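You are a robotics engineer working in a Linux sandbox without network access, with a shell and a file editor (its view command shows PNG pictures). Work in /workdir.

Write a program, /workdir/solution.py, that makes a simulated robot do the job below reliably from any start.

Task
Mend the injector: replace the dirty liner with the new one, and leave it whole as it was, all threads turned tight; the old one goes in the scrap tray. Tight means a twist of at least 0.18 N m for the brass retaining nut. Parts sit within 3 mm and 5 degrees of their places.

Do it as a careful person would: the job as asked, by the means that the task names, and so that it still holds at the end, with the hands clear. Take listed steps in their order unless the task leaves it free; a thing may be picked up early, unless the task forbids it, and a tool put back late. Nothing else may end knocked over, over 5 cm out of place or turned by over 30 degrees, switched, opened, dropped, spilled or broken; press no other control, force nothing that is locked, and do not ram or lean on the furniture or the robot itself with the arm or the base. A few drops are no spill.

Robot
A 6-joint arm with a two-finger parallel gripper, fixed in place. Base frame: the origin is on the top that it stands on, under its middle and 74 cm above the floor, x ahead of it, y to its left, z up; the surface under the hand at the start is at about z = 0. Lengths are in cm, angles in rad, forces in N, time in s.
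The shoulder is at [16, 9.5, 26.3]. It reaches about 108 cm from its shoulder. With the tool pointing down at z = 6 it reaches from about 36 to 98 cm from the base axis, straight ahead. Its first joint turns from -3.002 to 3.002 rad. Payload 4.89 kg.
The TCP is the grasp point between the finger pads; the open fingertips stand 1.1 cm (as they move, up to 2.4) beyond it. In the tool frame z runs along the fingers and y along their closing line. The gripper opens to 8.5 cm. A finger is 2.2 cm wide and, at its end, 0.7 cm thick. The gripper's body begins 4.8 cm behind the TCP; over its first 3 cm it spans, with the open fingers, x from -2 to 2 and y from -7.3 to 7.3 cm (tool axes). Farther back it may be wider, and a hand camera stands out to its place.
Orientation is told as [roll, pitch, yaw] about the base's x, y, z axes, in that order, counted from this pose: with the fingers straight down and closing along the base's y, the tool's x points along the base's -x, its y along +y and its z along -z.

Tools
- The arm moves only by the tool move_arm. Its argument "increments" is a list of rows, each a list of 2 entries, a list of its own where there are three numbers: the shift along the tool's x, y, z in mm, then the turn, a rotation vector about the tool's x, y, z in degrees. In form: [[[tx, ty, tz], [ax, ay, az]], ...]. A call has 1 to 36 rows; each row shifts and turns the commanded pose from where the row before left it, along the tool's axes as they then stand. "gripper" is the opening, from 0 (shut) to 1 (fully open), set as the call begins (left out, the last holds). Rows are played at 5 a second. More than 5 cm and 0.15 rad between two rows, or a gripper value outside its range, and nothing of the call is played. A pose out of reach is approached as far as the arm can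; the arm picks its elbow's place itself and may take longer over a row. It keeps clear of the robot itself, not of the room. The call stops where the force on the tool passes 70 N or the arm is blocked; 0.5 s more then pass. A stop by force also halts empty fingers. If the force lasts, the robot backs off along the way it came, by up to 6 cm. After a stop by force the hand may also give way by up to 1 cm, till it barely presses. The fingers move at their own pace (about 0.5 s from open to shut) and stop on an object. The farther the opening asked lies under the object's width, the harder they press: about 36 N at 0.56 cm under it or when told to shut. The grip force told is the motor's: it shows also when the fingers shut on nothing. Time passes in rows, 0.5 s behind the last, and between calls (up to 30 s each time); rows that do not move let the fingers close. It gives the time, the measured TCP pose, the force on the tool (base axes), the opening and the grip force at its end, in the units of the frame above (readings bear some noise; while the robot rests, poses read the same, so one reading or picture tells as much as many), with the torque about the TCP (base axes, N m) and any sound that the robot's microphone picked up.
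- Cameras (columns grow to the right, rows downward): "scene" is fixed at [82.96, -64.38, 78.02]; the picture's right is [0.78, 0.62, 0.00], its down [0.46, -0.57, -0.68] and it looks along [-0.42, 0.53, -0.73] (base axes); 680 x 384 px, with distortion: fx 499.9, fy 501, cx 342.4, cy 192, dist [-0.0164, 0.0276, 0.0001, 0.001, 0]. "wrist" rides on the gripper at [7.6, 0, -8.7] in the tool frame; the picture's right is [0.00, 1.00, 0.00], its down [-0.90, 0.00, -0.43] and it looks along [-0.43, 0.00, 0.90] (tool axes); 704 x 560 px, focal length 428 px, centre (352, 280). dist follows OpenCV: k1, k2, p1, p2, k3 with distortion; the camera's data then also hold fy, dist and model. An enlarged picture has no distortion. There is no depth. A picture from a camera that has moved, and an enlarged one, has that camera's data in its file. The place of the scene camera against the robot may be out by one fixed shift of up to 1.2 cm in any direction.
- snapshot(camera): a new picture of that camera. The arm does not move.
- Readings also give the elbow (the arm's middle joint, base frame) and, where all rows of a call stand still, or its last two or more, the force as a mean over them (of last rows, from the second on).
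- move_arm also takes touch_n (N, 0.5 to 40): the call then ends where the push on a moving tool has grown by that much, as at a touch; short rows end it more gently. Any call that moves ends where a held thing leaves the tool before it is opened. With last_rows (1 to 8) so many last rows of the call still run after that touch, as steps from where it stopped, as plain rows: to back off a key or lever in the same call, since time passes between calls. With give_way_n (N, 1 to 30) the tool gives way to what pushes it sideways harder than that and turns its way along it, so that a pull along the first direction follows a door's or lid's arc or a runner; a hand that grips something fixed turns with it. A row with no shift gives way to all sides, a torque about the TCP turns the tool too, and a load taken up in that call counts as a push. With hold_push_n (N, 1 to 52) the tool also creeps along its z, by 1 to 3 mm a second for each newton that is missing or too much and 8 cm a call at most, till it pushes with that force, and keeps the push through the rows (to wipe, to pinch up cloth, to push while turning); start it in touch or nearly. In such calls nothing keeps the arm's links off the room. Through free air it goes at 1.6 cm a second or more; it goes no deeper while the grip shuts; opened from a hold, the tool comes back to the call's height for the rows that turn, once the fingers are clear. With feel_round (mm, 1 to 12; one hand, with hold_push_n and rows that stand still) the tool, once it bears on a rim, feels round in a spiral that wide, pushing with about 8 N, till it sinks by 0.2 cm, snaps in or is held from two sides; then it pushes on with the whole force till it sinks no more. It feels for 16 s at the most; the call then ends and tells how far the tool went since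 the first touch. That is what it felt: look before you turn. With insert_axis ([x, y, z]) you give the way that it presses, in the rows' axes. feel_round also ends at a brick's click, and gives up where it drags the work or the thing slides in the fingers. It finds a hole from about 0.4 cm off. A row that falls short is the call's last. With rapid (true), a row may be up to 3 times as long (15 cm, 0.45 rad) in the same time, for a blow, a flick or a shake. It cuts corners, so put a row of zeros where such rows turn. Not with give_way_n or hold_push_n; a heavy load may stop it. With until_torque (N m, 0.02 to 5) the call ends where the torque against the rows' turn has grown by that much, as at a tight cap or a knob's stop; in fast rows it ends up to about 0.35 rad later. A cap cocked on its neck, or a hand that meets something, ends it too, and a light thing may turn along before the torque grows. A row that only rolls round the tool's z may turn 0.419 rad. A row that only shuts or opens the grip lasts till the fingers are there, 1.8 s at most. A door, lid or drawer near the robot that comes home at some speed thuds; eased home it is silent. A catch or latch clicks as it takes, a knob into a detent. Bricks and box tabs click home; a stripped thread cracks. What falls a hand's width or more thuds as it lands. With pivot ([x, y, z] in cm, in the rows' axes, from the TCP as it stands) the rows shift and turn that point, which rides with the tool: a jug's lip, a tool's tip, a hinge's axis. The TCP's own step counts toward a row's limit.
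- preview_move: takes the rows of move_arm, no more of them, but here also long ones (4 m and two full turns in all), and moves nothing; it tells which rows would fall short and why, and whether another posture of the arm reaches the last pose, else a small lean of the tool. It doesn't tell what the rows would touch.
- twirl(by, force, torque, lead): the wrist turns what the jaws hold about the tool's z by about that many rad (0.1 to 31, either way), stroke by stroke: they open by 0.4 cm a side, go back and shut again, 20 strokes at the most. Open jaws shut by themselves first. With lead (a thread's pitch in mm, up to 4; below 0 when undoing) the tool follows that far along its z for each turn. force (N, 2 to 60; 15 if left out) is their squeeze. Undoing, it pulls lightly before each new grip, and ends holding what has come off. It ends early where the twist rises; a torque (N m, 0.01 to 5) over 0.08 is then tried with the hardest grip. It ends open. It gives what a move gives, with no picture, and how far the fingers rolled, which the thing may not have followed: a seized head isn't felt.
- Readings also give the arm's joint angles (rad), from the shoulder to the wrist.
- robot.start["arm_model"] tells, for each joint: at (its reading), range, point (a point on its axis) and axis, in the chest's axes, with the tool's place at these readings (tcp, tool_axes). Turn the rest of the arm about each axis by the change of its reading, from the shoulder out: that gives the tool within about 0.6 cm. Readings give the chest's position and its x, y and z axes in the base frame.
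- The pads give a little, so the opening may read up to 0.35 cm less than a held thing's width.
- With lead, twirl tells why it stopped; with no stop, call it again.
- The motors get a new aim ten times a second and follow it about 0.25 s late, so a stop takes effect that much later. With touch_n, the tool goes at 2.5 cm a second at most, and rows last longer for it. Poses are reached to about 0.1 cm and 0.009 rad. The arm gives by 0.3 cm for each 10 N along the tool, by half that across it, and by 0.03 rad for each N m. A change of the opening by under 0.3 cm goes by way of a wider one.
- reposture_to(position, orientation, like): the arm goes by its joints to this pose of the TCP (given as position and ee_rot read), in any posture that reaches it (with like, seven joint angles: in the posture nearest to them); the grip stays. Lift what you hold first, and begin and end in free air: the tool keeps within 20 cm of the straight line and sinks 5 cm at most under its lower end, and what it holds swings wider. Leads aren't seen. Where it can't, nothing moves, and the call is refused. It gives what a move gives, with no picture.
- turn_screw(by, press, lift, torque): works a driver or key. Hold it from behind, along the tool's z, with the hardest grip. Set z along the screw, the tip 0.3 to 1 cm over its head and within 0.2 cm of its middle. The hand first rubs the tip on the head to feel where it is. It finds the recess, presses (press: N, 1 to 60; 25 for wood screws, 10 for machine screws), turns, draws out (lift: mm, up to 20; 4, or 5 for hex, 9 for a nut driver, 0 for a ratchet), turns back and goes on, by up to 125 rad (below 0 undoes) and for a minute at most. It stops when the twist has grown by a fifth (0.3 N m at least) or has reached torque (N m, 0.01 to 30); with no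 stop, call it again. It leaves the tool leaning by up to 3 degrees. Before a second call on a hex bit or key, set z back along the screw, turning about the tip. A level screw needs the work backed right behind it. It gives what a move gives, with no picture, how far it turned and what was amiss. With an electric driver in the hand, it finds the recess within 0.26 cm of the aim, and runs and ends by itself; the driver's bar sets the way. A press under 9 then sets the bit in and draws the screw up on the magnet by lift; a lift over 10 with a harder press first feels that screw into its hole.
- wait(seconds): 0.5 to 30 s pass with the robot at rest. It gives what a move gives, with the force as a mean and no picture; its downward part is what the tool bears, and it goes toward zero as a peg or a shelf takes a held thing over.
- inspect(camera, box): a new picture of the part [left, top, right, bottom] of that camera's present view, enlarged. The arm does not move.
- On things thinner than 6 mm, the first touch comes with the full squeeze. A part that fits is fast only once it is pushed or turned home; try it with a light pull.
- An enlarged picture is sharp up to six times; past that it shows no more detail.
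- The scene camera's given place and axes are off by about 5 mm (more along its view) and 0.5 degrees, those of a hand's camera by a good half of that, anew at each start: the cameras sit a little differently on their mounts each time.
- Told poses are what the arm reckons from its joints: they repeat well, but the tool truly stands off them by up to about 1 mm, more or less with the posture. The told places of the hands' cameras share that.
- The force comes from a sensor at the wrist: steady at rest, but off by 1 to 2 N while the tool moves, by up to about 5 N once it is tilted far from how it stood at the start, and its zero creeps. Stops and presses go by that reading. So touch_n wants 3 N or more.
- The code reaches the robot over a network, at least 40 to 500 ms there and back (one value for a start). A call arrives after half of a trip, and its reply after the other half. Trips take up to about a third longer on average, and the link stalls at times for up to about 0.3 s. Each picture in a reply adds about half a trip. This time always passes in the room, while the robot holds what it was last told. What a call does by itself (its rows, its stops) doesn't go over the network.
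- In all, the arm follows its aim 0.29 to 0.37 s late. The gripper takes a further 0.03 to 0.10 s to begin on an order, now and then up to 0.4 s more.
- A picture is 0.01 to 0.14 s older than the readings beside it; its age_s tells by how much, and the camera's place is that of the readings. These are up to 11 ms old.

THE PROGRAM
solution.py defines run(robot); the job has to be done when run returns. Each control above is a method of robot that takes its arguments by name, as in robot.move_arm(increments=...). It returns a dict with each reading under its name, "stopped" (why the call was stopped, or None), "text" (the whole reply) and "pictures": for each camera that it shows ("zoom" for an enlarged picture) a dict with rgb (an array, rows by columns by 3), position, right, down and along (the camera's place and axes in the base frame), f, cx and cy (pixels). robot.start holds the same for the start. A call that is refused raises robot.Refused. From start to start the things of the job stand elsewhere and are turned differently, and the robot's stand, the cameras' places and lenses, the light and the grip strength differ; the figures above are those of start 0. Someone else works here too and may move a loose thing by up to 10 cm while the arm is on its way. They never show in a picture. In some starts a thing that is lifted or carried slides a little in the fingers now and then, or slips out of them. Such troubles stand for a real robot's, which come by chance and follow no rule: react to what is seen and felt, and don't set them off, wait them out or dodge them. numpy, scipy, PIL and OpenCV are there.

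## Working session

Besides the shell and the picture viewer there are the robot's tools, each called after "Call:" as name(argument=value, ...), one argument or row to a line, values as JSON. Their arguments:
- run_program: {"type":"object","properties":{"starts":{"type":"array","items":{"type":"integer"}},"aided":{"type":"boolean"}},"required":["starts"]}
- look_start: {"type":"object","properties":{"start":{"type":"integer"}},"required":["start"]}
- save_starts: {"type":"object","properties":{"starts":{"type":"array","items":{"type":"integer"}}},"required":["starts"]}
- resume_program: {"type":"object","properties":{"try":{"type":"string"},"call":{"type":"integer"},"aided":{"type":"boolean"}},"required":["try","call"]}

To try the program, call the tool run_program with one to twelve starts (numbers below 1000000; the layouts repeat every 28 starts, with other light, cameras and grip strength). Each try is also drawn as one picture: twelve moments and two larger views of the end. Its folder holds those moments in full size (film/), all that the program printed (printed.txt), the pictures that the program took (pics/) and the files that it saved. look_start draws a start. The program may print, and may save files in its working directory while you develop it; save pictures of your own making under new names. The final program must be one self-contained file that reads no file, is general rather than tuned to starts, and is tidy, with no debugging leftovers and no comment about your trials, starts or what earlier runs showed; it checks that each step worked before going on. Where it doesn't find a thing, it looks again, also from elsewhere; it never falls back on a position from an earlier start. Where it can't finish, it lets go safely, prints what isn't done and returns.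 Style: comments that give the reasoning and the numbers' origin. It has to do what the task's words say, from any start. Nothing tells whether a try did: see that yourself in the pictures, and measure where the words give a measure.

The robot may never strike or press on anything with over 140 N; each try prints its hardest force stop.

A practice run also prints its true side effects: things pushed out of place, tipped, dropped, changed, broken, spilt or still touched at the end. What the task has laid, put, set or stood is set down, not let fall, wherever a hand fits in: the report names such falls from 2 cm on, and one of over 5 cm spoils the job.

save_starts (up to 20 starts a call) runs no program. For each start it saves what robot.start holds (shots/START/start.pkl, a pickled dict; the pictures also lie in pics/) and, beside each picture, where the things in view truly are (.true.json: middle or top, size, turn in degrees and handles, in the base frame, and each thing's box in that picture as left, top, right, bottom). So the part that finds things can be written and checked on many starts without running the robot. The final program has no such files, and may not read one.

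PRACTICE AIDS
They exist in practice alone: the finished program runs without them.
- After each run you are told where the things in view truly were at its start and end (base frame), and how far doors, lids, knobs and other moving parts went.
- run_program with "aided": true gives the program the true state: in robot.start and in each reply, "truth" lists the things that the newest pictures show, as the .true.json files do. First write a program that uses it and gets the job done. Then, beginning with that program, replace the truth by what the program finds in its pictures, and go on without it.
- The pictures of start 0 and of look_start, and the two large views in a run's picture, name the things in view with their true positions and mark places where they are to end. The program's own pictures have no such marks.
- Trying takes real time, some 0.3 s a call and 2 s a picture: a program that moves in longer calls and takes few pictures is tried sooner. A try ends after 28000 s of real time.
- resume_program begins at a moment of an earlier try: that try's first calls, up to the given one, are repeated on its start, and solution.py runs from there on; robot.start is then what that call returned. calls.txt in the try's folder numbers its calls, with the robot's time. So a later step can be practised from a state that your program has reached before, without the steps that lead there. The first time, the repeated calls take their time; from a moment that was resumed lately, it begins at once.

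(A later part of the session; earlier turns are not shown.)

```bash
cd /workdir && ls && cat build.sh && wc -l src/* dev.py && cat src/10_head.py src/20_shapes.py
```

```text
build.sh
dev.py
e1.py
e2.py
e3.py
e4.py
e5.py
e6.py
mont.py
my
ov.py
ov2.py
pics
pics.py
runs
shots
solution.py
src
start0
t1.py
t2.py
t3.py
xlib.py
cd /workdir; cat src/[0-9]*.py > solution.py; [ "$1" = final ] || cat dev.py $@ >> solution.py; python3 -c "import ast;ast.parse(open('solution.py').read())"; date
   57 src/10_head.py
   72 src/20_shapes.py
  226 src/30_vision.py
  171 src/40_arm.py
   90 src/50_bench.py
  599 src/60_job.py
   60 dev.py
 1275 total
"""Replace the liner of the injector.

The leaflet builds the injector up as liner, septum head (with its green cap),
brass nut.  So the nut is undone and parked, the head is parked with the cap left
tight on it, the dirty liner is laid in the scrap tray, and the new liner, the head
and the nut go back in that order.  Every part is looked for anew before it is
gripped or fitted, since loose things may be moved or slip from the fingers.

Lengths are in cm and angles in rad.  Sizes were measured in enlarged pictures.
"""
from dataclasses import dataclass, replace

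import cv2
import numpy as np
from scipy.optimize import least_squares
from scipy.spatial.transform import Rotation

X, Y, UP = np.eye(3)


class Trouble(Exception):
    """A step went wrong in a way that a new look and another try may mend."""


class Slipped(Trouble):
    """The held part has left the fingers."""


def unit(v):
    return v / np.linalg.norm(v, axis=-1, keepdims=True)


def norm(v):
    return float(np.linalg.norm(v))


def wrap(angle):
    return (angle + np.pi) % (2 * np.pi) - np.pi


def turned(rotvec):
    return Rotation.from_rotvec(rotvec).as_matrix()


def heading(yaw):
    return np.array([np.cos(yaw), np.sin(yaw), 0.0])


def at_height(p, z):
    return np.array([p[0], p[1], z], float)


def apart(p, q):
    """Distance between two points as seen from above."""
    return norm(p[:2] - q[:2])


# ------------------------------------------------------------------ the parts

# Heights over the work top.
PLATE, COLLAR, TUBES = 1.2, 5.7, 7.2    # the stand's plate, its steel collar, its copper tubes
SEAT = 8.8                              # the injector's top face, on which the head sits
NUT_TIGHT, NUT_FREE = 8.3, 8.9          # the nut's foot when tight, and on top of its thread
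LINER_HOME, LINER_SPARE = 2.6, 1.0      # a liner's foot in the injector, and on its board
TRAY_FLOOR, TRAY_RIM = 0.4, 2.4
PITCH = 0.2


@dataclass(frozen=True)
class Shape:
    """A round part, with heights counted from its foot."""
    name: str
    solids: tuple           # (radius, bottom, top) of the cylinders that hide edges
    rings: tuple            # (radius, height) of the circular edges
    sides: tuple = ()       # (radius, bottom, top) of the walls whose outline shows
    colour: str = ''        # the colour that it is first picked out by,
    mark: float = 0.0       # the height of that colour's middle
    area: tuple = ()        # and the least and most cm2 of it that a picture shows
    sure: float = 0.35      # least edge score; a fit to the wrong place gets about 0.2
    width: float = 0.0      # between the fingers
    hold: float = 0.0       # height of the TCP when it is taken from above


# The holds keep the fingertips 0.25 cm above the nut's foot, well above the head's
# flange and just above the liner's O-ring, so each can be seated before it is let go.
NUT = Shape('brass nut', solids=((1.7, 0, 1.6),),
            rings=((1.7, 1.6), (0.94, 1.6), (1.76, 0.06), (1.22, 0)),
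            sides=((1.78, 0.1, 1.5),),
            colour='brass', mark=0.8, area=(3.0, 16.0), sure=0.45, width=3.55, hold=2.5)
HEAD = Shape('septum head', solids=((1.15, 0, 0.3), (0.9, 0.3, 2.95), (0.77, 2.95, 4.0)),
             rings=((0.29, 4.0), (0.77, 4.0), (0.83, 3.0), (1.15, 0.3), (1.15, 0)),
             sides=((0.9, 0.3, 2.95), (0.84, 3.0, 3.9)),
             colour='green', mark=3.5, area=(0.6, 4.5), width=1.8, hold=3.3)
# A glass tube with an O-ring 6.33 cm up and a band from 6.85 to 7.25 cm.
LINER = Shape('new liner', solids=((0.315, 0, 7.85), (0.46, 6.27, 6.4)),
              rings=((0.49, 6.33), (0.315, 6.45), (0.315, 6.85), (0.315, 7.25),
                     (0.315, 7.85), (0.2, 7.85), (0.315, 0)),
              sides=((0.315, 0, 7.85),),
              colour='red', mark=7.05, area=(0.02, 0.6), sure=0.3, width=0.63, hold=8.98)
OLD_LINER = replace(LINER, name='dirty liner', colour='brown', mark=3.9, area=(1.5, 7.0))

# What shows of the parts where something else is round them.
CAP = replace(HEAD, rings=HEAD.rings[:3], sides=((0.9, 1.5, 2.95), (0.84, 3.0, 3.9)))
NUT_ON = replace(NUT, solids=NUT.solids + ((0.9, 1.6, 4.5),))
SPARE = replace(LINER, rings=LINER.rings[:-1], sides=((0.315, 3.6, 7.85),))
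# The injector's top face, whose height counts as the foot: empty, and with a liner in it.
BORE = Shape('injector', solids=(), rings=((0.36, -0.1), (0.46, 0), (1.17, 0)))
LINED = Shape('injector', solids=((0.315, 0, 1.65), (0.46, 0.07, 0.2)),
              rings=((1.17, 0), (0.49, 0.13), (0.315, 0.25), (0.315, 0.65), (0.315, 1.05),
                     (0.315, 1.65), (0.2, 1.65)),
              sides=((0.315, 0.25, 1.65),), sure=0.3)


@dataclass
class Pose:
    foot: np.ndarray
    axis: np.ndarray
    score: float = 0.0

    def at(self, height):
        return self.foot + height * self.axis

    def seen_from(self, p, axes):
        return Pose(axes.T @ (self.foot - p), axes.T @ self.axis)

    def carried_by(self, p, axes):
        return Pose(p + axes @ self.foot, axes @ self.axis)
```

```bash
cd /workdir && cat src/30_vision.py src/40_arm.py
```

```text
# --------------------------------------------------------------------- seeing

# OpenCV hue (0 to 180) from and to, least saturation, least brightness.
COLOURS = {'green': (55, 82, 80, 35), 'brass': (17, 34, 100, 35), 'red': (170, 6, 110, 40),
           'yellow': (17, 34, 120, 70), 'brown': (4, 19, 60, 30)}


class View:
    """A picture with its camera; mount is the camera's error in its own axes."""

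    def __init__(self, raw, mount=np.zeros(6)):
        self.rgb = np.ascontiguousarray(raw['rgb'])
        self.f = np.array([raw['f'], raw.get('fy', raw['f'])])
        self.centre = np.array([raw['cx'], raw['cy']])
        self.told = (np.array(raw['position'], float),
                     np.column_stack([raw['right'], raw['down'], raw['along']]))
        self.remount(mount)
        self.tensors = {}

    def remount(self, mount):
        eye, axes = self.told
        self.eye, self.axes = eye + axes @ mount[:3], axes @ turned(mount[3:])

    def pixel(self, points):
        q = (points - self.eye) @ self.axes
        return self.centre + self.f * q[..., :2] / np.maximum(q[..., 2:], 1e-3)

    def ray(self, pixel):
        return unit(self.axes @ np.append((pixel - self.centre) / self.f, 1))

    def on_level(self, pixel, z):
        ray = self.ray(pixel)
        return self.eye + ray * (z - self.eye[2]) / ray[2]

    def scale(self, point):
        """Pixels per cm at a point."""
        return self.f[0] / max((point - self.eye) @ self.axes[:, 2], 1.0)

    def shows(self, points):
        uv = self.pixel(points)
        return np.all((uv > 1) & (uv < np.array(self.rgb.shape[1::-1]) - 2), axis=-1)

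    def sample(self, image, points):
        """Values of an image of this view at a table of points; 0 outside of it."""
        uv = np.clip(self.pixel(points), -9, 9999).astype(np.float32)
        return cv2.remap(image, uv, None, cv2.INTER_LINEAR)

    def mask(self, colour):
        hue, sat, val = cv2.split(cv2.cvtColor(cv2.GaussianBlur(self.rgb, (0, 0), 0.7),
                                               cv2.COLOR_RGB2HSV))
        low, high, least_sat, least_val = COLOURS[colour]
        in_hue = (hue.astype(int) - low) % 180 <= (high - low) % 180
        return (in_hue & (sat >= least_sat) & (val >= least_val)).astype(np.uint8)

    def blobs(self, colour):
        """Middle pixel and area of each patch of a colour, the largest first."""
        _, _, stats, middles = cv2.connectedComponentsWithStats(self.mask(colour))
        found = zip(middles[1:], stats[1:, cv2.CC_STAT_AREA])
        return sorted((blob for blob in found if blob[1] >= 3), key=lambda blob: -blob[1])

    def bare(self):
        """Mask of the blue work top, whose tint is learnt from the picture itself."""
        logs = np.log(cv2.GaussianBlur(self.rgb, (0, 0), 1.2).astype(np.float32) + 4)
        red, green, blue = cv2.split(logs)
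        blueness, greenness = blue - red, green - (red + blue) / 2
        likely = (blueness > 0.2) & (np.abs(greenness) < 0.15) & (blue > np.log(70))
        if likely.mean() < 0.03:
            return np.zeros_like(red)
        return ((np.abs(blueness / np.median(blueness[likely]) - 1.15) < 0.45)
                & (np.abs(greenness - np.median(greenness[likely])) < 0.07)
                & (green > np.median(green[likely]) - 0.7)).astype(np.float32)

    def tensor(self, blur):
        """Colour structure tensor, scaled so that a step edge gives its contrast squared."""
        blur = max(round(blur * 2) / 2, 1.0)
        if blur not in self.tensors:
            lab = cv2.cvtColor(self.rgb.astype(np.float32) / 255, cv2.COLOR_RGB2Lab)
            lab = cv2.GaussianBlur(lab, (0, 0), blur) * (2.5 * blur / 8)
            gx, gy = cv2.Sobel(lab, -1, 1, 0), cv2.Sobel(lab, -1, 0, 1)
            self.tensors[blur] = np.dstack([(gx * gx).sum(2), 2 * (gx * gy).sum(2),
                                            (gy * gy).sum(2)])
        return self.tensors[blur]


def outline(shape, pose, view):
    """Points and tangents of the part's edges that the view can show."""
    towards = view.eye - pose.foot
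    height = towards @ pose.axis
    out = towards - height * pose.axis + 1e-6
    frame = np.array([unit(out), np.cross(pose.axis, unit(out)), pose.axis])
    points, tangents = [], []
    for r, z in shape.rings:
        a = np.linspace(0, 2 * np.pi, int(20 + 20 * r), endpoint=False)
        points.append(np.column_stack([r * np.cos(a), r * np.sin(a), 0 * a + z]))
        tangents.append(np.column_stack([-np.sin(a), np.cos(a), 0 * a]))
    for r, bottom, top in shape.sides:
        z = np.arange(bottom + 0.1, top, 0.25)
        a = np.arccos(min(r / norm(out), 1.0))
        for side in (a, -a) if a > 0 else ():
            points.append(r * heading(side) + z[:, None] * UP)
            tangents.append(np.tile(UP, (len(z), 1)))
    points, tangents = np.vstack(points), np.vstack(tangents)
    sight = np.array([norm(out), 0, height]) - points
    nearest = -(points * sight)[:, :2].sum(1) / (sight[:, :2] ** 2).sum(1)
    seen = view.shows(pose.foot + points @ frame)
    for r, bottom, top in shape.solids:
        # A solid, shrunk a little to spare its own edges, hides what lies behind it.
        ends = (np.array([[bottom + 0.02], [top - 0.02]]) - points[:, 2]) / (sight[:, 2] + 1e-9)
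        first, last = np.clip(np.sort(ends, axis=0), 0, 1)
        closest = points + np.clip(nearest, first, last)[:, None] * sight
        seen &= (first >= last) | (np.hypot(closest[:, 0], closest[:, 1]) > r - 0.02)
    return pose.foot + points[seen] @ frame, tangents[seen] @ frame


def edge_scores(shape, pose, views, pivot, moves, blur):
    """How well the edges show (0 to 1) after each small move [shift, turn about pivot]."""
    total = np.zeros(len(moves))
    for view in views:
        points, tangents = outline(shape, pose, view)
        if len(points) < 20:
            continue
        along = unit(view.pixel(points + 0.01 * tangents) - view.pixel(points) + 1e-9)
        across = np.column_stack([along[:, 1] ** 2, -along.prod(1), along[:, 0] ** 2])
        moved = points + moves[:, None, :3] + np.cross(moves[:, None, 3:], points - pivot)
        tensor = view.sample(view.tensor(blur * view.scale(pivot)), moved)
        contrast = np.sqrt(np.maximum((tensor * across).sum(2), 0))
        # Saturating at about 10 Lab units keeps one strong false edge from winning.
        total += (contrast / (contrast + 10)).mean(1)
    return total / len(views)


def fit(shape, views, guess, freedom, pivot=None, seeds=4):
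    """The pose near guess whose edges match the views best.

    Each row of freedom is a move [shift, turn about pivot] of one standard deviation.
    The best of many random poses are refined on ever less blurred edges, each round
    drawing from the spread of the best tenth of the round before.
    """
    rng = np.random.default_rng(0)
    freedom = np.array(freedom, float)
    pivot = guess.at(shape.mark) if pivot is None else pivot

    def placed(draw):
        move = draw @ freedom
        turn = turned(move[3:])
        return Pose(pivot + move[:3] + turn @ (guess.foot - pivot), turn @ guess.axis)

    def rated(draws, middle, blur):
        scores = edge_scores(shape, placed(middle), views, pivot + (middle @ freedom)[:3],
                             (draws - middle) @ freedom, blur)
        return scores - 0.002 * (draws ** 2).sum(1)    # a tie goes to the guess

    n = len(freedom)
    draws = rng.normal(size=(500 * n, n))
    draws = draws[np.argsort(-rated(draws, np.zeros(n), 0.05))]
    results = []
    while len(results) < seeds and len(draws):
        middle, spread = draws[0], 0.3 ** 2 * np.eye(n)
        draws = draws[np.linalg.norm(draws - middle, axis=1) > 0.6]
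        for blur in (0.04, 0.03, 0.03, 0.015, 0.015, 0.015, 0.015):
            batch = rng.multivariate_normal(middle, spread, 60 * n)
            best = batch[np.argsort(-rated(batch, middle, blur))[:6 * n]]
            spread = 1.5 * (best - middle).T @ (best - middle) / len(best) + 1e-6 * np.eye(n)
            middle = best.mean(0)
        results.append(placed(middle))
        results[-1].score = rated(middle[None], middle, 0.015)[0]
    return max(results, key=lambda pose: pose.score)


def shifts(size, *directions):
    return [np.append(size * d, np.zeros(3)) for d in directions]


def turns(size, *axes):
    return [np.append(np.zeros(3), size * a) for a in axes]


def crossing(view_a, pixel_a, view_b, pixel_b):
    """Where two lines of sight come closest, and how far apart they are there."""
    a, b = view_a.ray(pixel_a), view_b.ray(pixel_b)
    s, t = np.linalg.lstsq(np.column_stack([a, -b]), view_b.eye - view_a.eye, rcond=None)[0]
    p, q = view_a.eye + s * a, view_b.eye + t * b
    return (p + q) / 2, norm(p - q)


def ring(radius, z, n=20):
    return np.array([radius * heading(a) + z * UP for a in np.arange(n) * 2 * np.pi / n])


def spot_injector(view):
    """The whole injector: a green cap over a ring of brass (on the leaflet that is under 0.3)."""
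    brass = view.mask('brass').astype(np.float32)
    for pixel, area in view.blobs('green'):
        cap = at_height(view.on_level(pixel, SEAT + HEAD.mark), 0)
        around = cap + np.array([ring(1.5, 9.2), ring(1.5, 9.9)])
        if (0.8 < area / view.scale(cap + 12 * UP) ** 2 < 5
                and view.sample(brass, around).mean() > 0.45):
            return at_height(cap, SEAT)
    return None


def spot_stand(view, near):
    """The stand in any state: a bright steel collar over a dark plate, within 13 cm."""
    steps = np.arange(-13, 13, 0.25)
    places = at_height(near, 0) + (steps[:, None, None] * X + steps[:, None] * Y).reshape(-1, 1, 3)
    grey = view.rgb.min(2).astype(np.float32)
    collar = view.sample(grey, places + ring(1.75, COLLAR)).mean(1)
    plate = view.sample(grey + 100 * view.bare(), places + ring(4.3, PLATE))
    edge = view.sample(grey, places + ring(2.5, COLLAR)).mean(1)
    return at_height(places[np.argmax(2 * collar - np.median(plate, axis=1) - edge), 0], SEAT)


def spot_tray(view):
    """Middle and yaw of the yellow tray, if all of its 14 by 10 cm rim is in view."""
    contours, _ = cv2.findContours(view.mask('yellow'), cv2.RETR_EXTERNAL,
                                   cv2.CHAIN_APPROX_SIMPLE)
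    for contour in sorted(contours, key=cv2.contourArea, reverse=True)[:3]:
        rim = np.float32([view.on_level(pixel, TRAY_RIM)[:2] for pixel in contour[:, 0]])
        middle, (length, width), degrees = cv2.minAreaRect(rim)
        if width > length:
            length, width, degrees = width, length, degrees + 90
        if abs(length - 14.2) < 1.2 and abs(width - 10.2) < 1.2:
            return at_height(middle, TRAY_FLOOR), np.radians(degrees)
    return None


# --------------------------------------------------------------------- moving

DOWN = np.diag([-1.0, 1.0, -1.0])           # tool axes at orientation [0, 0, 0]
CAMERA = np.array([7.6, 0.0, -8.7])         # the wrist camera, in the tool frame
CAMERA_AXES = np.column_stack([Y, [-0.902, 0, -0.431], [-0.431, 0, 0.902]])
FULL_OPENING = 8.5
WRIST_TURN = 2.8                            # usable part of the last joint's +-3.05 rad
STILL = [[0.0, 0.0, 0.0], [0.0, 0.0, 0.0]]


def hand_axes(yaw, lean=0.0):
    """Tool axes; a lean over 0 brings the wrist towards the yaw and the camera on top."""
    return turned(yaw * UP) @ DOWN @ turned(lean * Y)


def yaw_of(axes):
    return np.arctan2(-axes[0, 1], axes[1, 1])


def bearing(p):
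    """The first joint's angle with the upright hand at p.

    By the arm's model that joint stands at x = 6 and the wrist 13.4 cm beside the arm.
    """
    reach = np.hypot(p[0] - 6, p[1])
    return np.arctan2(p[1], p[0] - 6) - np.arcsin(min(13.4 / reach, 1.0))


def fingertips(opening):
    """How far the fingertips stand beyond the TCP: they swing on links of 5.7 cm."""
    return 2.4 - 0.92 * (5.7 - np.sqrt(5.7 ** 2 - (opening / 2 - 0.5) ** 2))


def path(p0, axes0, p1, axes1, step, turn=0.13):
    """Poses along a straight line; the yaw goes the way round that the last joint allows."""
    yaw0, yaw1 = yaw_of(axes0), yaw_of(axes1)
    swing = (wrap(bearing(p1) - bearing(p0))
             + wrap(yaw1 - bearing(p1)) - wrap(yaw0 - bearing(p0)))
    tilt = Rotation.from_matrix(axes0.T @ turned(-swing * UP) @ axes1).as_rotvec()
    n = int(np.ceil(max(norm(p1 - p0) / step, (abs(swing) + norm(tilt)) / turn, 1)))
    return [(p0 + s * (p1 - p0), turned(s * swing * UP) @ axes0 @ turned(s * tilt))
            for s in np.linspace(0, 1, n + 1)]


def rows_along(poses):
    return [[(10 * a0.T @ (p1 - p0)).tolist(),
             Rotation.from_matrix(a0.T @ a1).as_rotvec(degrees=True).tolist()]
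            for (p0, a0), (p1, a1) in zip(poses, poses[1:])]


class Arm:
    """Absolute moves, grips and calibrated pictures on top of the robot's calls."""

    def __init__(self, robot):
        self.robot = robot
        self.mount = np.zeros(6)
        self.width = 0.0        # of the part in the fingers; 0 while they are empty
        self.read(robot.start)
        # Rows count from the commanded pose, which the arm reaches to about 1 mm.
        self.aim, self.aim_axes = self.p, self.axes

    def read(self, reply):
        self.p = np.array(reply['position'], float)
        self.axes = Rotation.from_euler('xyz', reply['ee_rot']).as_matrix() @ DOWN
        self.force = np.array(reply.get('mean force', reply['contact_force']), float)
        self.twist = reply['wrist_torque'][2]
        self.gap = reply['finger_gap']
        self.wrist = reply['joint angles'][-1]
        self.stopped = reply['stopped']

    def play(self, rows, **options):
        """Runs rows till they end or are stopped, and notices a part that has gone."""
        for first in range(0, len(rows), 36):
            self.read(self.robot.move_arm(increments=rows[first:first + 36], **options))
            if self.stopped:
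                self.aim, self.aim_axes = self.p, self.axes
                break

    def check_hold(self):
        if self.width and self.gap < self.width - min(0.3, self.width / 4):
            self.width = 0.0
            raise Slipped('the part slipped from the fingers')

    def move(self, p, axes=None, step=4.0, touch=None, opening=None):
        """Goes straight to a pose.  With touch (N), tells whether a touch ended the move."""
        axes = self.aim_axes if axes is None else axes
        start, start_axes = self.aim, self.aim_axes
        options = {} if touch is None else {'touch_n': touch}
        if opening is not None:
            options['gripper'] = opening / FULL_OPENING
        self.aim, self.aim_axes = p, axes
        self.play(rows_along(path(start, start_axes, p, axes, step)), **options)
        if self.stopped and self.width:
            self.pause()        # fingers that have lost their part need time to shut
        self.check_hold()
        if touch and self.aim is not p:
            # After a touch the command lies on the line, as far along as the tool got.
            way = unit(p - start)
            self.aim, self.aim_axes = start + way * (way @ (self.p - start)), axes
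            return True
        if self.aim is not p or norm(self.p - p) > 0.6:
            self.aim, self.aim_axes = self.p, self.axes
            raise Trouble(f'the hand did not get to {np.round(p, 1)}')
        return False

    def shift(self, by, **options):
        return self.move(self.aim + by, **options)

    def settle(self, point, target):
        """Brings a point of the tool frame over a target, to 0.4 mm if the joints let it."""
        for _ in range(3):
            error = at_height(target - self.p - self.axes @ point, 0)
            if norm(error) < 0.04:
                break
            self.shift(0.8 * error)

    def roll(self, angle, advance=0.0, step=0.4, **options):
        """Turns about the tool's z (clockwise from above) and advances along it."""
        n = int(np.ceil(abs(angle) / step))
        self.aim = self.aim + advance * self.aim_axes[:, 2]
        self.aim_axes = self.aim_axes @ turned(angle * UP)
        self.play([[[0.0, 0.0, 10 * advance / n], [0.0, 0.0, np.degrees(angle) / n]]] * n,
                  **options)
        self.check_hold()
        return bool(self.stopped)

    def pause(self):
        self.play([STILL] * 2)

    def open(self, opening):
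        self.width = 0.0
        self.play([STILL], gripper=opening / FULL_OPENING)

    def grip(self, width, name):
        """Shuts with the full force, which comes 0.56 cm under the part's width."""
        self.play([STILL] * 2, gripper=max(width - 0.7, 0.0) / FULL_OPENING)
        if abs(self.gap - width) > min(0.3, width / 4):
            raise Trouble(f'the fingers shut to {self.gap} cm, not on the {name}')
        self.width = width

    def ease(self):
        """Gives way to a side load: the arm yields 0.015 cm for each newton across it."""
        side = at_height(self.force, 0)
        if norm(side) > 3:
            self.shift(0.015 * side)

    def reaches(self, *poses):
        """Whether the arm can go from where it is through these poses."""
        poses = [(self.aim, self.aim_axes), *poses]
        rows = []
        for (p0, a0), (p1, a1) in zip(poses, poses[1:]):
            rows += rows_along(path(p0, a0, p1, a1, step=15.0, turn=0.8))
        try:
            return 'would fall short' not in self.robot.preview_move(increments=rows)['text']
        except self.robot.Refused:
            return False

    def snapshot(self):
        return View(self.robot.snapshot(camera='wrist')['pictures']['wrist'], self.mount)

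    def zoom(self, point, size):
        """An enlarged wrist picture, size cm high at the point; six times at the most."""
        whole = self.robot.start['pictures']['wrist']
        frame = np.array(whole['rgb'].shape[1::-1], float)
        q = CAMERA_AXES.T @ (self.axes.T @ (point - self.p) - CAMERA)
        half = frame / 2 * np.clip(size * whole['f'] / max(q[2], 1.0) / frame[1], 1 / 6, 1)
        middle = np.clip(frame / 2 + whole['f'] * q[:2] / max(q[2], 1.0), half, frame - half)
        box = [int(v) for v in (*(middle - half), *(middle + half))]
        return View(self.robot.inspect(camera='wrist', box=box)['pictures']['zoom'], self.mount)
```

```bash
cd /workdir && cat src/50_bench.py dev.py
```

```text
# -------------------------------------------------------------- keeping clear

TALL = 27.0     # the leaflet's height, which is assumed for everything not seen to be lower


def hand_boxes(opening):
    """The hand as boxes in the tool frame, each the from and to of x, |y| and z."""
    tip, half = fingertips(opening), opening / 2
    return np.array([
        [[-1.1, 1.1], [half, half + 0.8], [tip - 3.8, tip]],            # pads
        [[-1.1, 1.1], [half, half + 1.5], [tip - 3.8, tip - 1.2]],      # their backs
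        [[-1.8, 1.8], [half, half + 3.0], [-4.8, tip - 3.5]],           # links
        [[-2.0, 2.0], [0, 5.5 + 0.42 * half], [-7.8, -4.8]],            # knuckles
        [[-4.0, 4.0], [0, 5.5 + 0.42 * half], [-11.0, -7.8]],           # body
        [[-4.8, 4.8], [0, 4.8], [-30.0, -11.0]],                        # wrist
        [[3.0, 10.2], [0, 2.5], [-13.5, -7.5]]])                        # camera


def lowest(axes, opening):
    """For each box of the hand, the height of its lowest corner over the TCP."""
    boxes = hand_boxes(opening)
    boxes[:, 1, 0] = -boxes[:, 1, 1]
    return (boxes * axes[2][:, None]).min(2).sum(1)


def post(place, radius, bottom, top):
    """Points on an upright cylinder."""
    levels = np.linspace(bottom, top, int((top - bottom) / 0.7) + 2)
    return at_height(place, 0) + np.vstack([ring(radius, z, int(6 + 8 * radius)) for z in levels])


class Bench:
    """A height map of the work top, and point clouds of the slim things on it."""
    CELL = 0.5

    def __init__(self, middle):
        steps = np.arange(-55, 55, self.CELL)
        self.cells = at_height(middle, 0) + steps[:, None, None] * X + steps[:, None] * Y
        self.height = np.full(self.cells.shape[:2], TALL)
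        self.things = {}

    def add(self, view):
        self.height[view.sample(view.bare(), self.cells) > 0.7] = 0

    def note(self, place, radius, height, moved=False):
        """Whatever is not bare so near to a known flat thing is that thing."""
        inside = np.linalg.norm(self.cells - at_height(place, 0), axis=2) < radius
        self.height[inside & ((self.height == TALL) | moved)] = height

    def room(self, bare):
        """For each cell, how far the nearest one is that is not bare."""
        closed = cv2.morphologyEx(bare.astype(np.uint8), cv2.MORPH_CLOSE, np.ones((3, 3)))
        return self.CELL * cv2.distanceTransform(closed, cv2.DIST_L2, 5)

    def obstacles(self, near, without=()):
        close = np.linalg.norm(self.cells - at_height(near, 0), axis=2) < 40
        # Specks and thin lines that are not bare are grain, shadows or slim things.
        tall = cv2.morphologyEx((self.height == TALL).astype(np.uint8), cv2.MORPH_OPEN,
                                np.ones((9, 9))) > 0
        low = close & (self.height > 0) & (self.height < TALL)
        columns = self.cells[::4, ::4][(tall & close)[::4, ::4]]
        return np.vstack([self.cells[low] + self.height[low][:, None] * UP]
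                         + [columns + z * UP for z in np.linspace(1, TALL, 8)]
                         + [cloud for name, cloud in self.things.items() if name not in without])


def clearance(obstacles, p, axes, opening):
    """The least distance from the hand to the obstacles and, but for the fingers, the top."""
    q = (obstacles - p) @ axes
    q = q[(np.abs(q[:, :2]) < 15).all(1) & (q[:, 2] < 8)]
    q[:, 1] = np.abs(q[:, 1])
    boxes = hand_boxes(opening)[:, None]
    outside = np.maximum(np.maximum(boxes[..., 0] - q, q - boxes[..., 1]), 0)
    gaps = np.linalg.norm(outside, axis=2)
    return min(gaps.min(initial=5.0), p[2] + lowest(axes, opening)[3:].min())


def link_clearance(obstacles, p, axes):
    """The same for the two wrist joints beside the hand, as balls of 6.5 cm radius.

    By the arm's model they lie 24 cm behind the TCP: one 10 cm aside, the next 12.7 cm on.
    """
    behind = p - 24.2 * axes[:, 2]
    across = heading(bearing(behind) + np.pi / 2)
    first = behind + 10 * unit(np.cross(across, axes[:, 2]))
    balls = np.array([first, first - 12.7 * across])
    nearest = np.linalg.norm(obstacles[:, None] - balls, axis=2).min(initial=30.0)
    return min(nearest, first[2]) - 6.5



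# ---------------- dev hooks
import functools, traceback, sys
np.set_printoptions(precision=2, suppress=True, linewidth=200)
_log=open('log.txt','w'); _truth={}; _n=[0]; _t=[0]
def L(*a): print(*a,file=_log,flush=True)
_print=print
def print(*a,**k):
    _print(*a,**k)
    if 'file' not in k: _print('>>>',*a,file=_log,flush=True)
class Spy:
    def __init__(s,r): s.r=r; s.start=r.start; s.Refused=r.Refused
    def __getattr__(s,name):
        def call(**k):
            r=getattr(s.r,name)(**k); _n[0]+=1; _t[0]=r.get('time_s',_t[0])
            for t in r.get('truth') or []: _truth[t['name']]=t
            if name=='move_arm':
                rows=np.array(k['increments']); o={a:(round(b,3)) for a,b in k.items() if a!='increments'}
                ex=[l for l in r['text'].split('\n') if l.split(':')[0] not in ('time_s','position','ee_rot','contact_force','mean force','wrist_torque','finger_gap','grasp_force','joint angles','elbow','chest position','chest axes',"joints allow a turn about the tool's z of")]
                L(f"  #{_n[0]} t{r['time_s']} n{len(rows)} d{rows[:,0].sum(0).round(1)} r{rows[:,1].sum(0).round(0)} {o} p{r['position']} rot{r['ee_rot']} F{r.get('mean force',r['contact_force'])} Tz{r['wrist_torque'][2]} gap{r['finger_gap']} gf{r['grasp_force']} j6 {r['joint angles'][-1]}",[e[:110] for e in ex] or '')
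            elif name=='preview_move':
                if 'would fall short' in r['text']: L(f'  #{_n[0]} preview',r['text'][:120])
            else: L(f'  #{_n[0]} {name}')
            return r
        return call
def _fmt(x):
    if isinstance(x,Pose): return f'Pose({x.foot},{x.axis},{x.score:.2f})'
    if isinstance(x,Shape): return x.name
    if isinstance(x,np.ndarray): return str(x) if x.size<7 else 'M'
    if isinstance(x,(tuple,list)): return '('+','.join(map(_fmt,x))+')' if len(x)<5 else f'[{len(x)}]'
    if isinstance(x,float): return f'{x:.2f}'
    return type(x).__name__ if isinstance(x,(View,Job)) else str(x)
def _wrap(f,name,after=None):
    @functools.wraps(f)
    def g(*a,**k):
        r=f(*a,**k)
        L(f'{name} -> {_fmt(r)}',after(*a) if after else ''); return r
    return g
def _tr(*names): return ' '.join(f"TRUE {n} {_truth[n]['centre']} tilt {_truth[n].get('tilt')} yaw {_truth[n].get('yaw')}" for n in _truth if any(m in n for m in names) and 'centre' in _truth[n])
_key=lambda sh:{'brass nut':'nut','septum head':'septum head','injector':'stand'}.get(sh.name,sh.name)
fit=_wrap(fit,'    fit',lambda sh,*a:sh.name+' '+_tr(_key(sh))) if False else fit
_fit=fit
def fit(shape,views,guess,freedom,pivot=None,seeds=4):
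    r=_fit(shape,views,guess,freedom,pivot,seeds)
    if seeds>1: L('    fit',shape.name,_fmt(r),'guess',guess.foot,_tr(_key(shape)))
    return r
any_pose=_wrap(any_pose,'any_pose',lambda sh,*a:_tr(_key(sh)))
spot_tray=_wrap(spot_tray,'spot_tray',lambda *a:_tr('tray')); spot_stand=_wrap(spot_stand,'spot_stand'); spot_injector=_wrap(spot_injector,'spot_injector'); candidates=_wrap(candidates,'candidates')
Job.calibrate=_wrap(Job.calibrate,'calibrate',lambda j:f'mount {np.array2string(j.arm.mount,precision=4)} seat {j.seat}')
Job.check_grasp=_wrap(Job.check_grasp,'check_grasp',lambda j:f'{j.held.name} {np.array2string(j.grasp.foot,precision=3)} {np.array2string(j.grasp.axis,precision=3)}')
Job.hold=_wrap(Job.hold,'hold',lambda j,*a:f'{j.held.name} {np.array2string(j.grasp.foot,precision=3)} {np.array2string(j.grasp.axis,precision=3)}')
_ls=least_squares
def least_squares(*a,**k):
    r=_ls(*a,**k); L('   residuals',r.fun.round(1)); return r
for _m in ('survey','remove_nut','remove_head','scrap_liner','insert_liner','refit_head','refit_nut','tighten'):
    if hasattr(Job,_m): setattr(Job,_m,_wrap(getattr(Job,_m),'=== '+_m))
_run=run
def run(robot):
    try: _run(Spy(robot))
    except Exception: L(traceback.format_exc()); raise
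```

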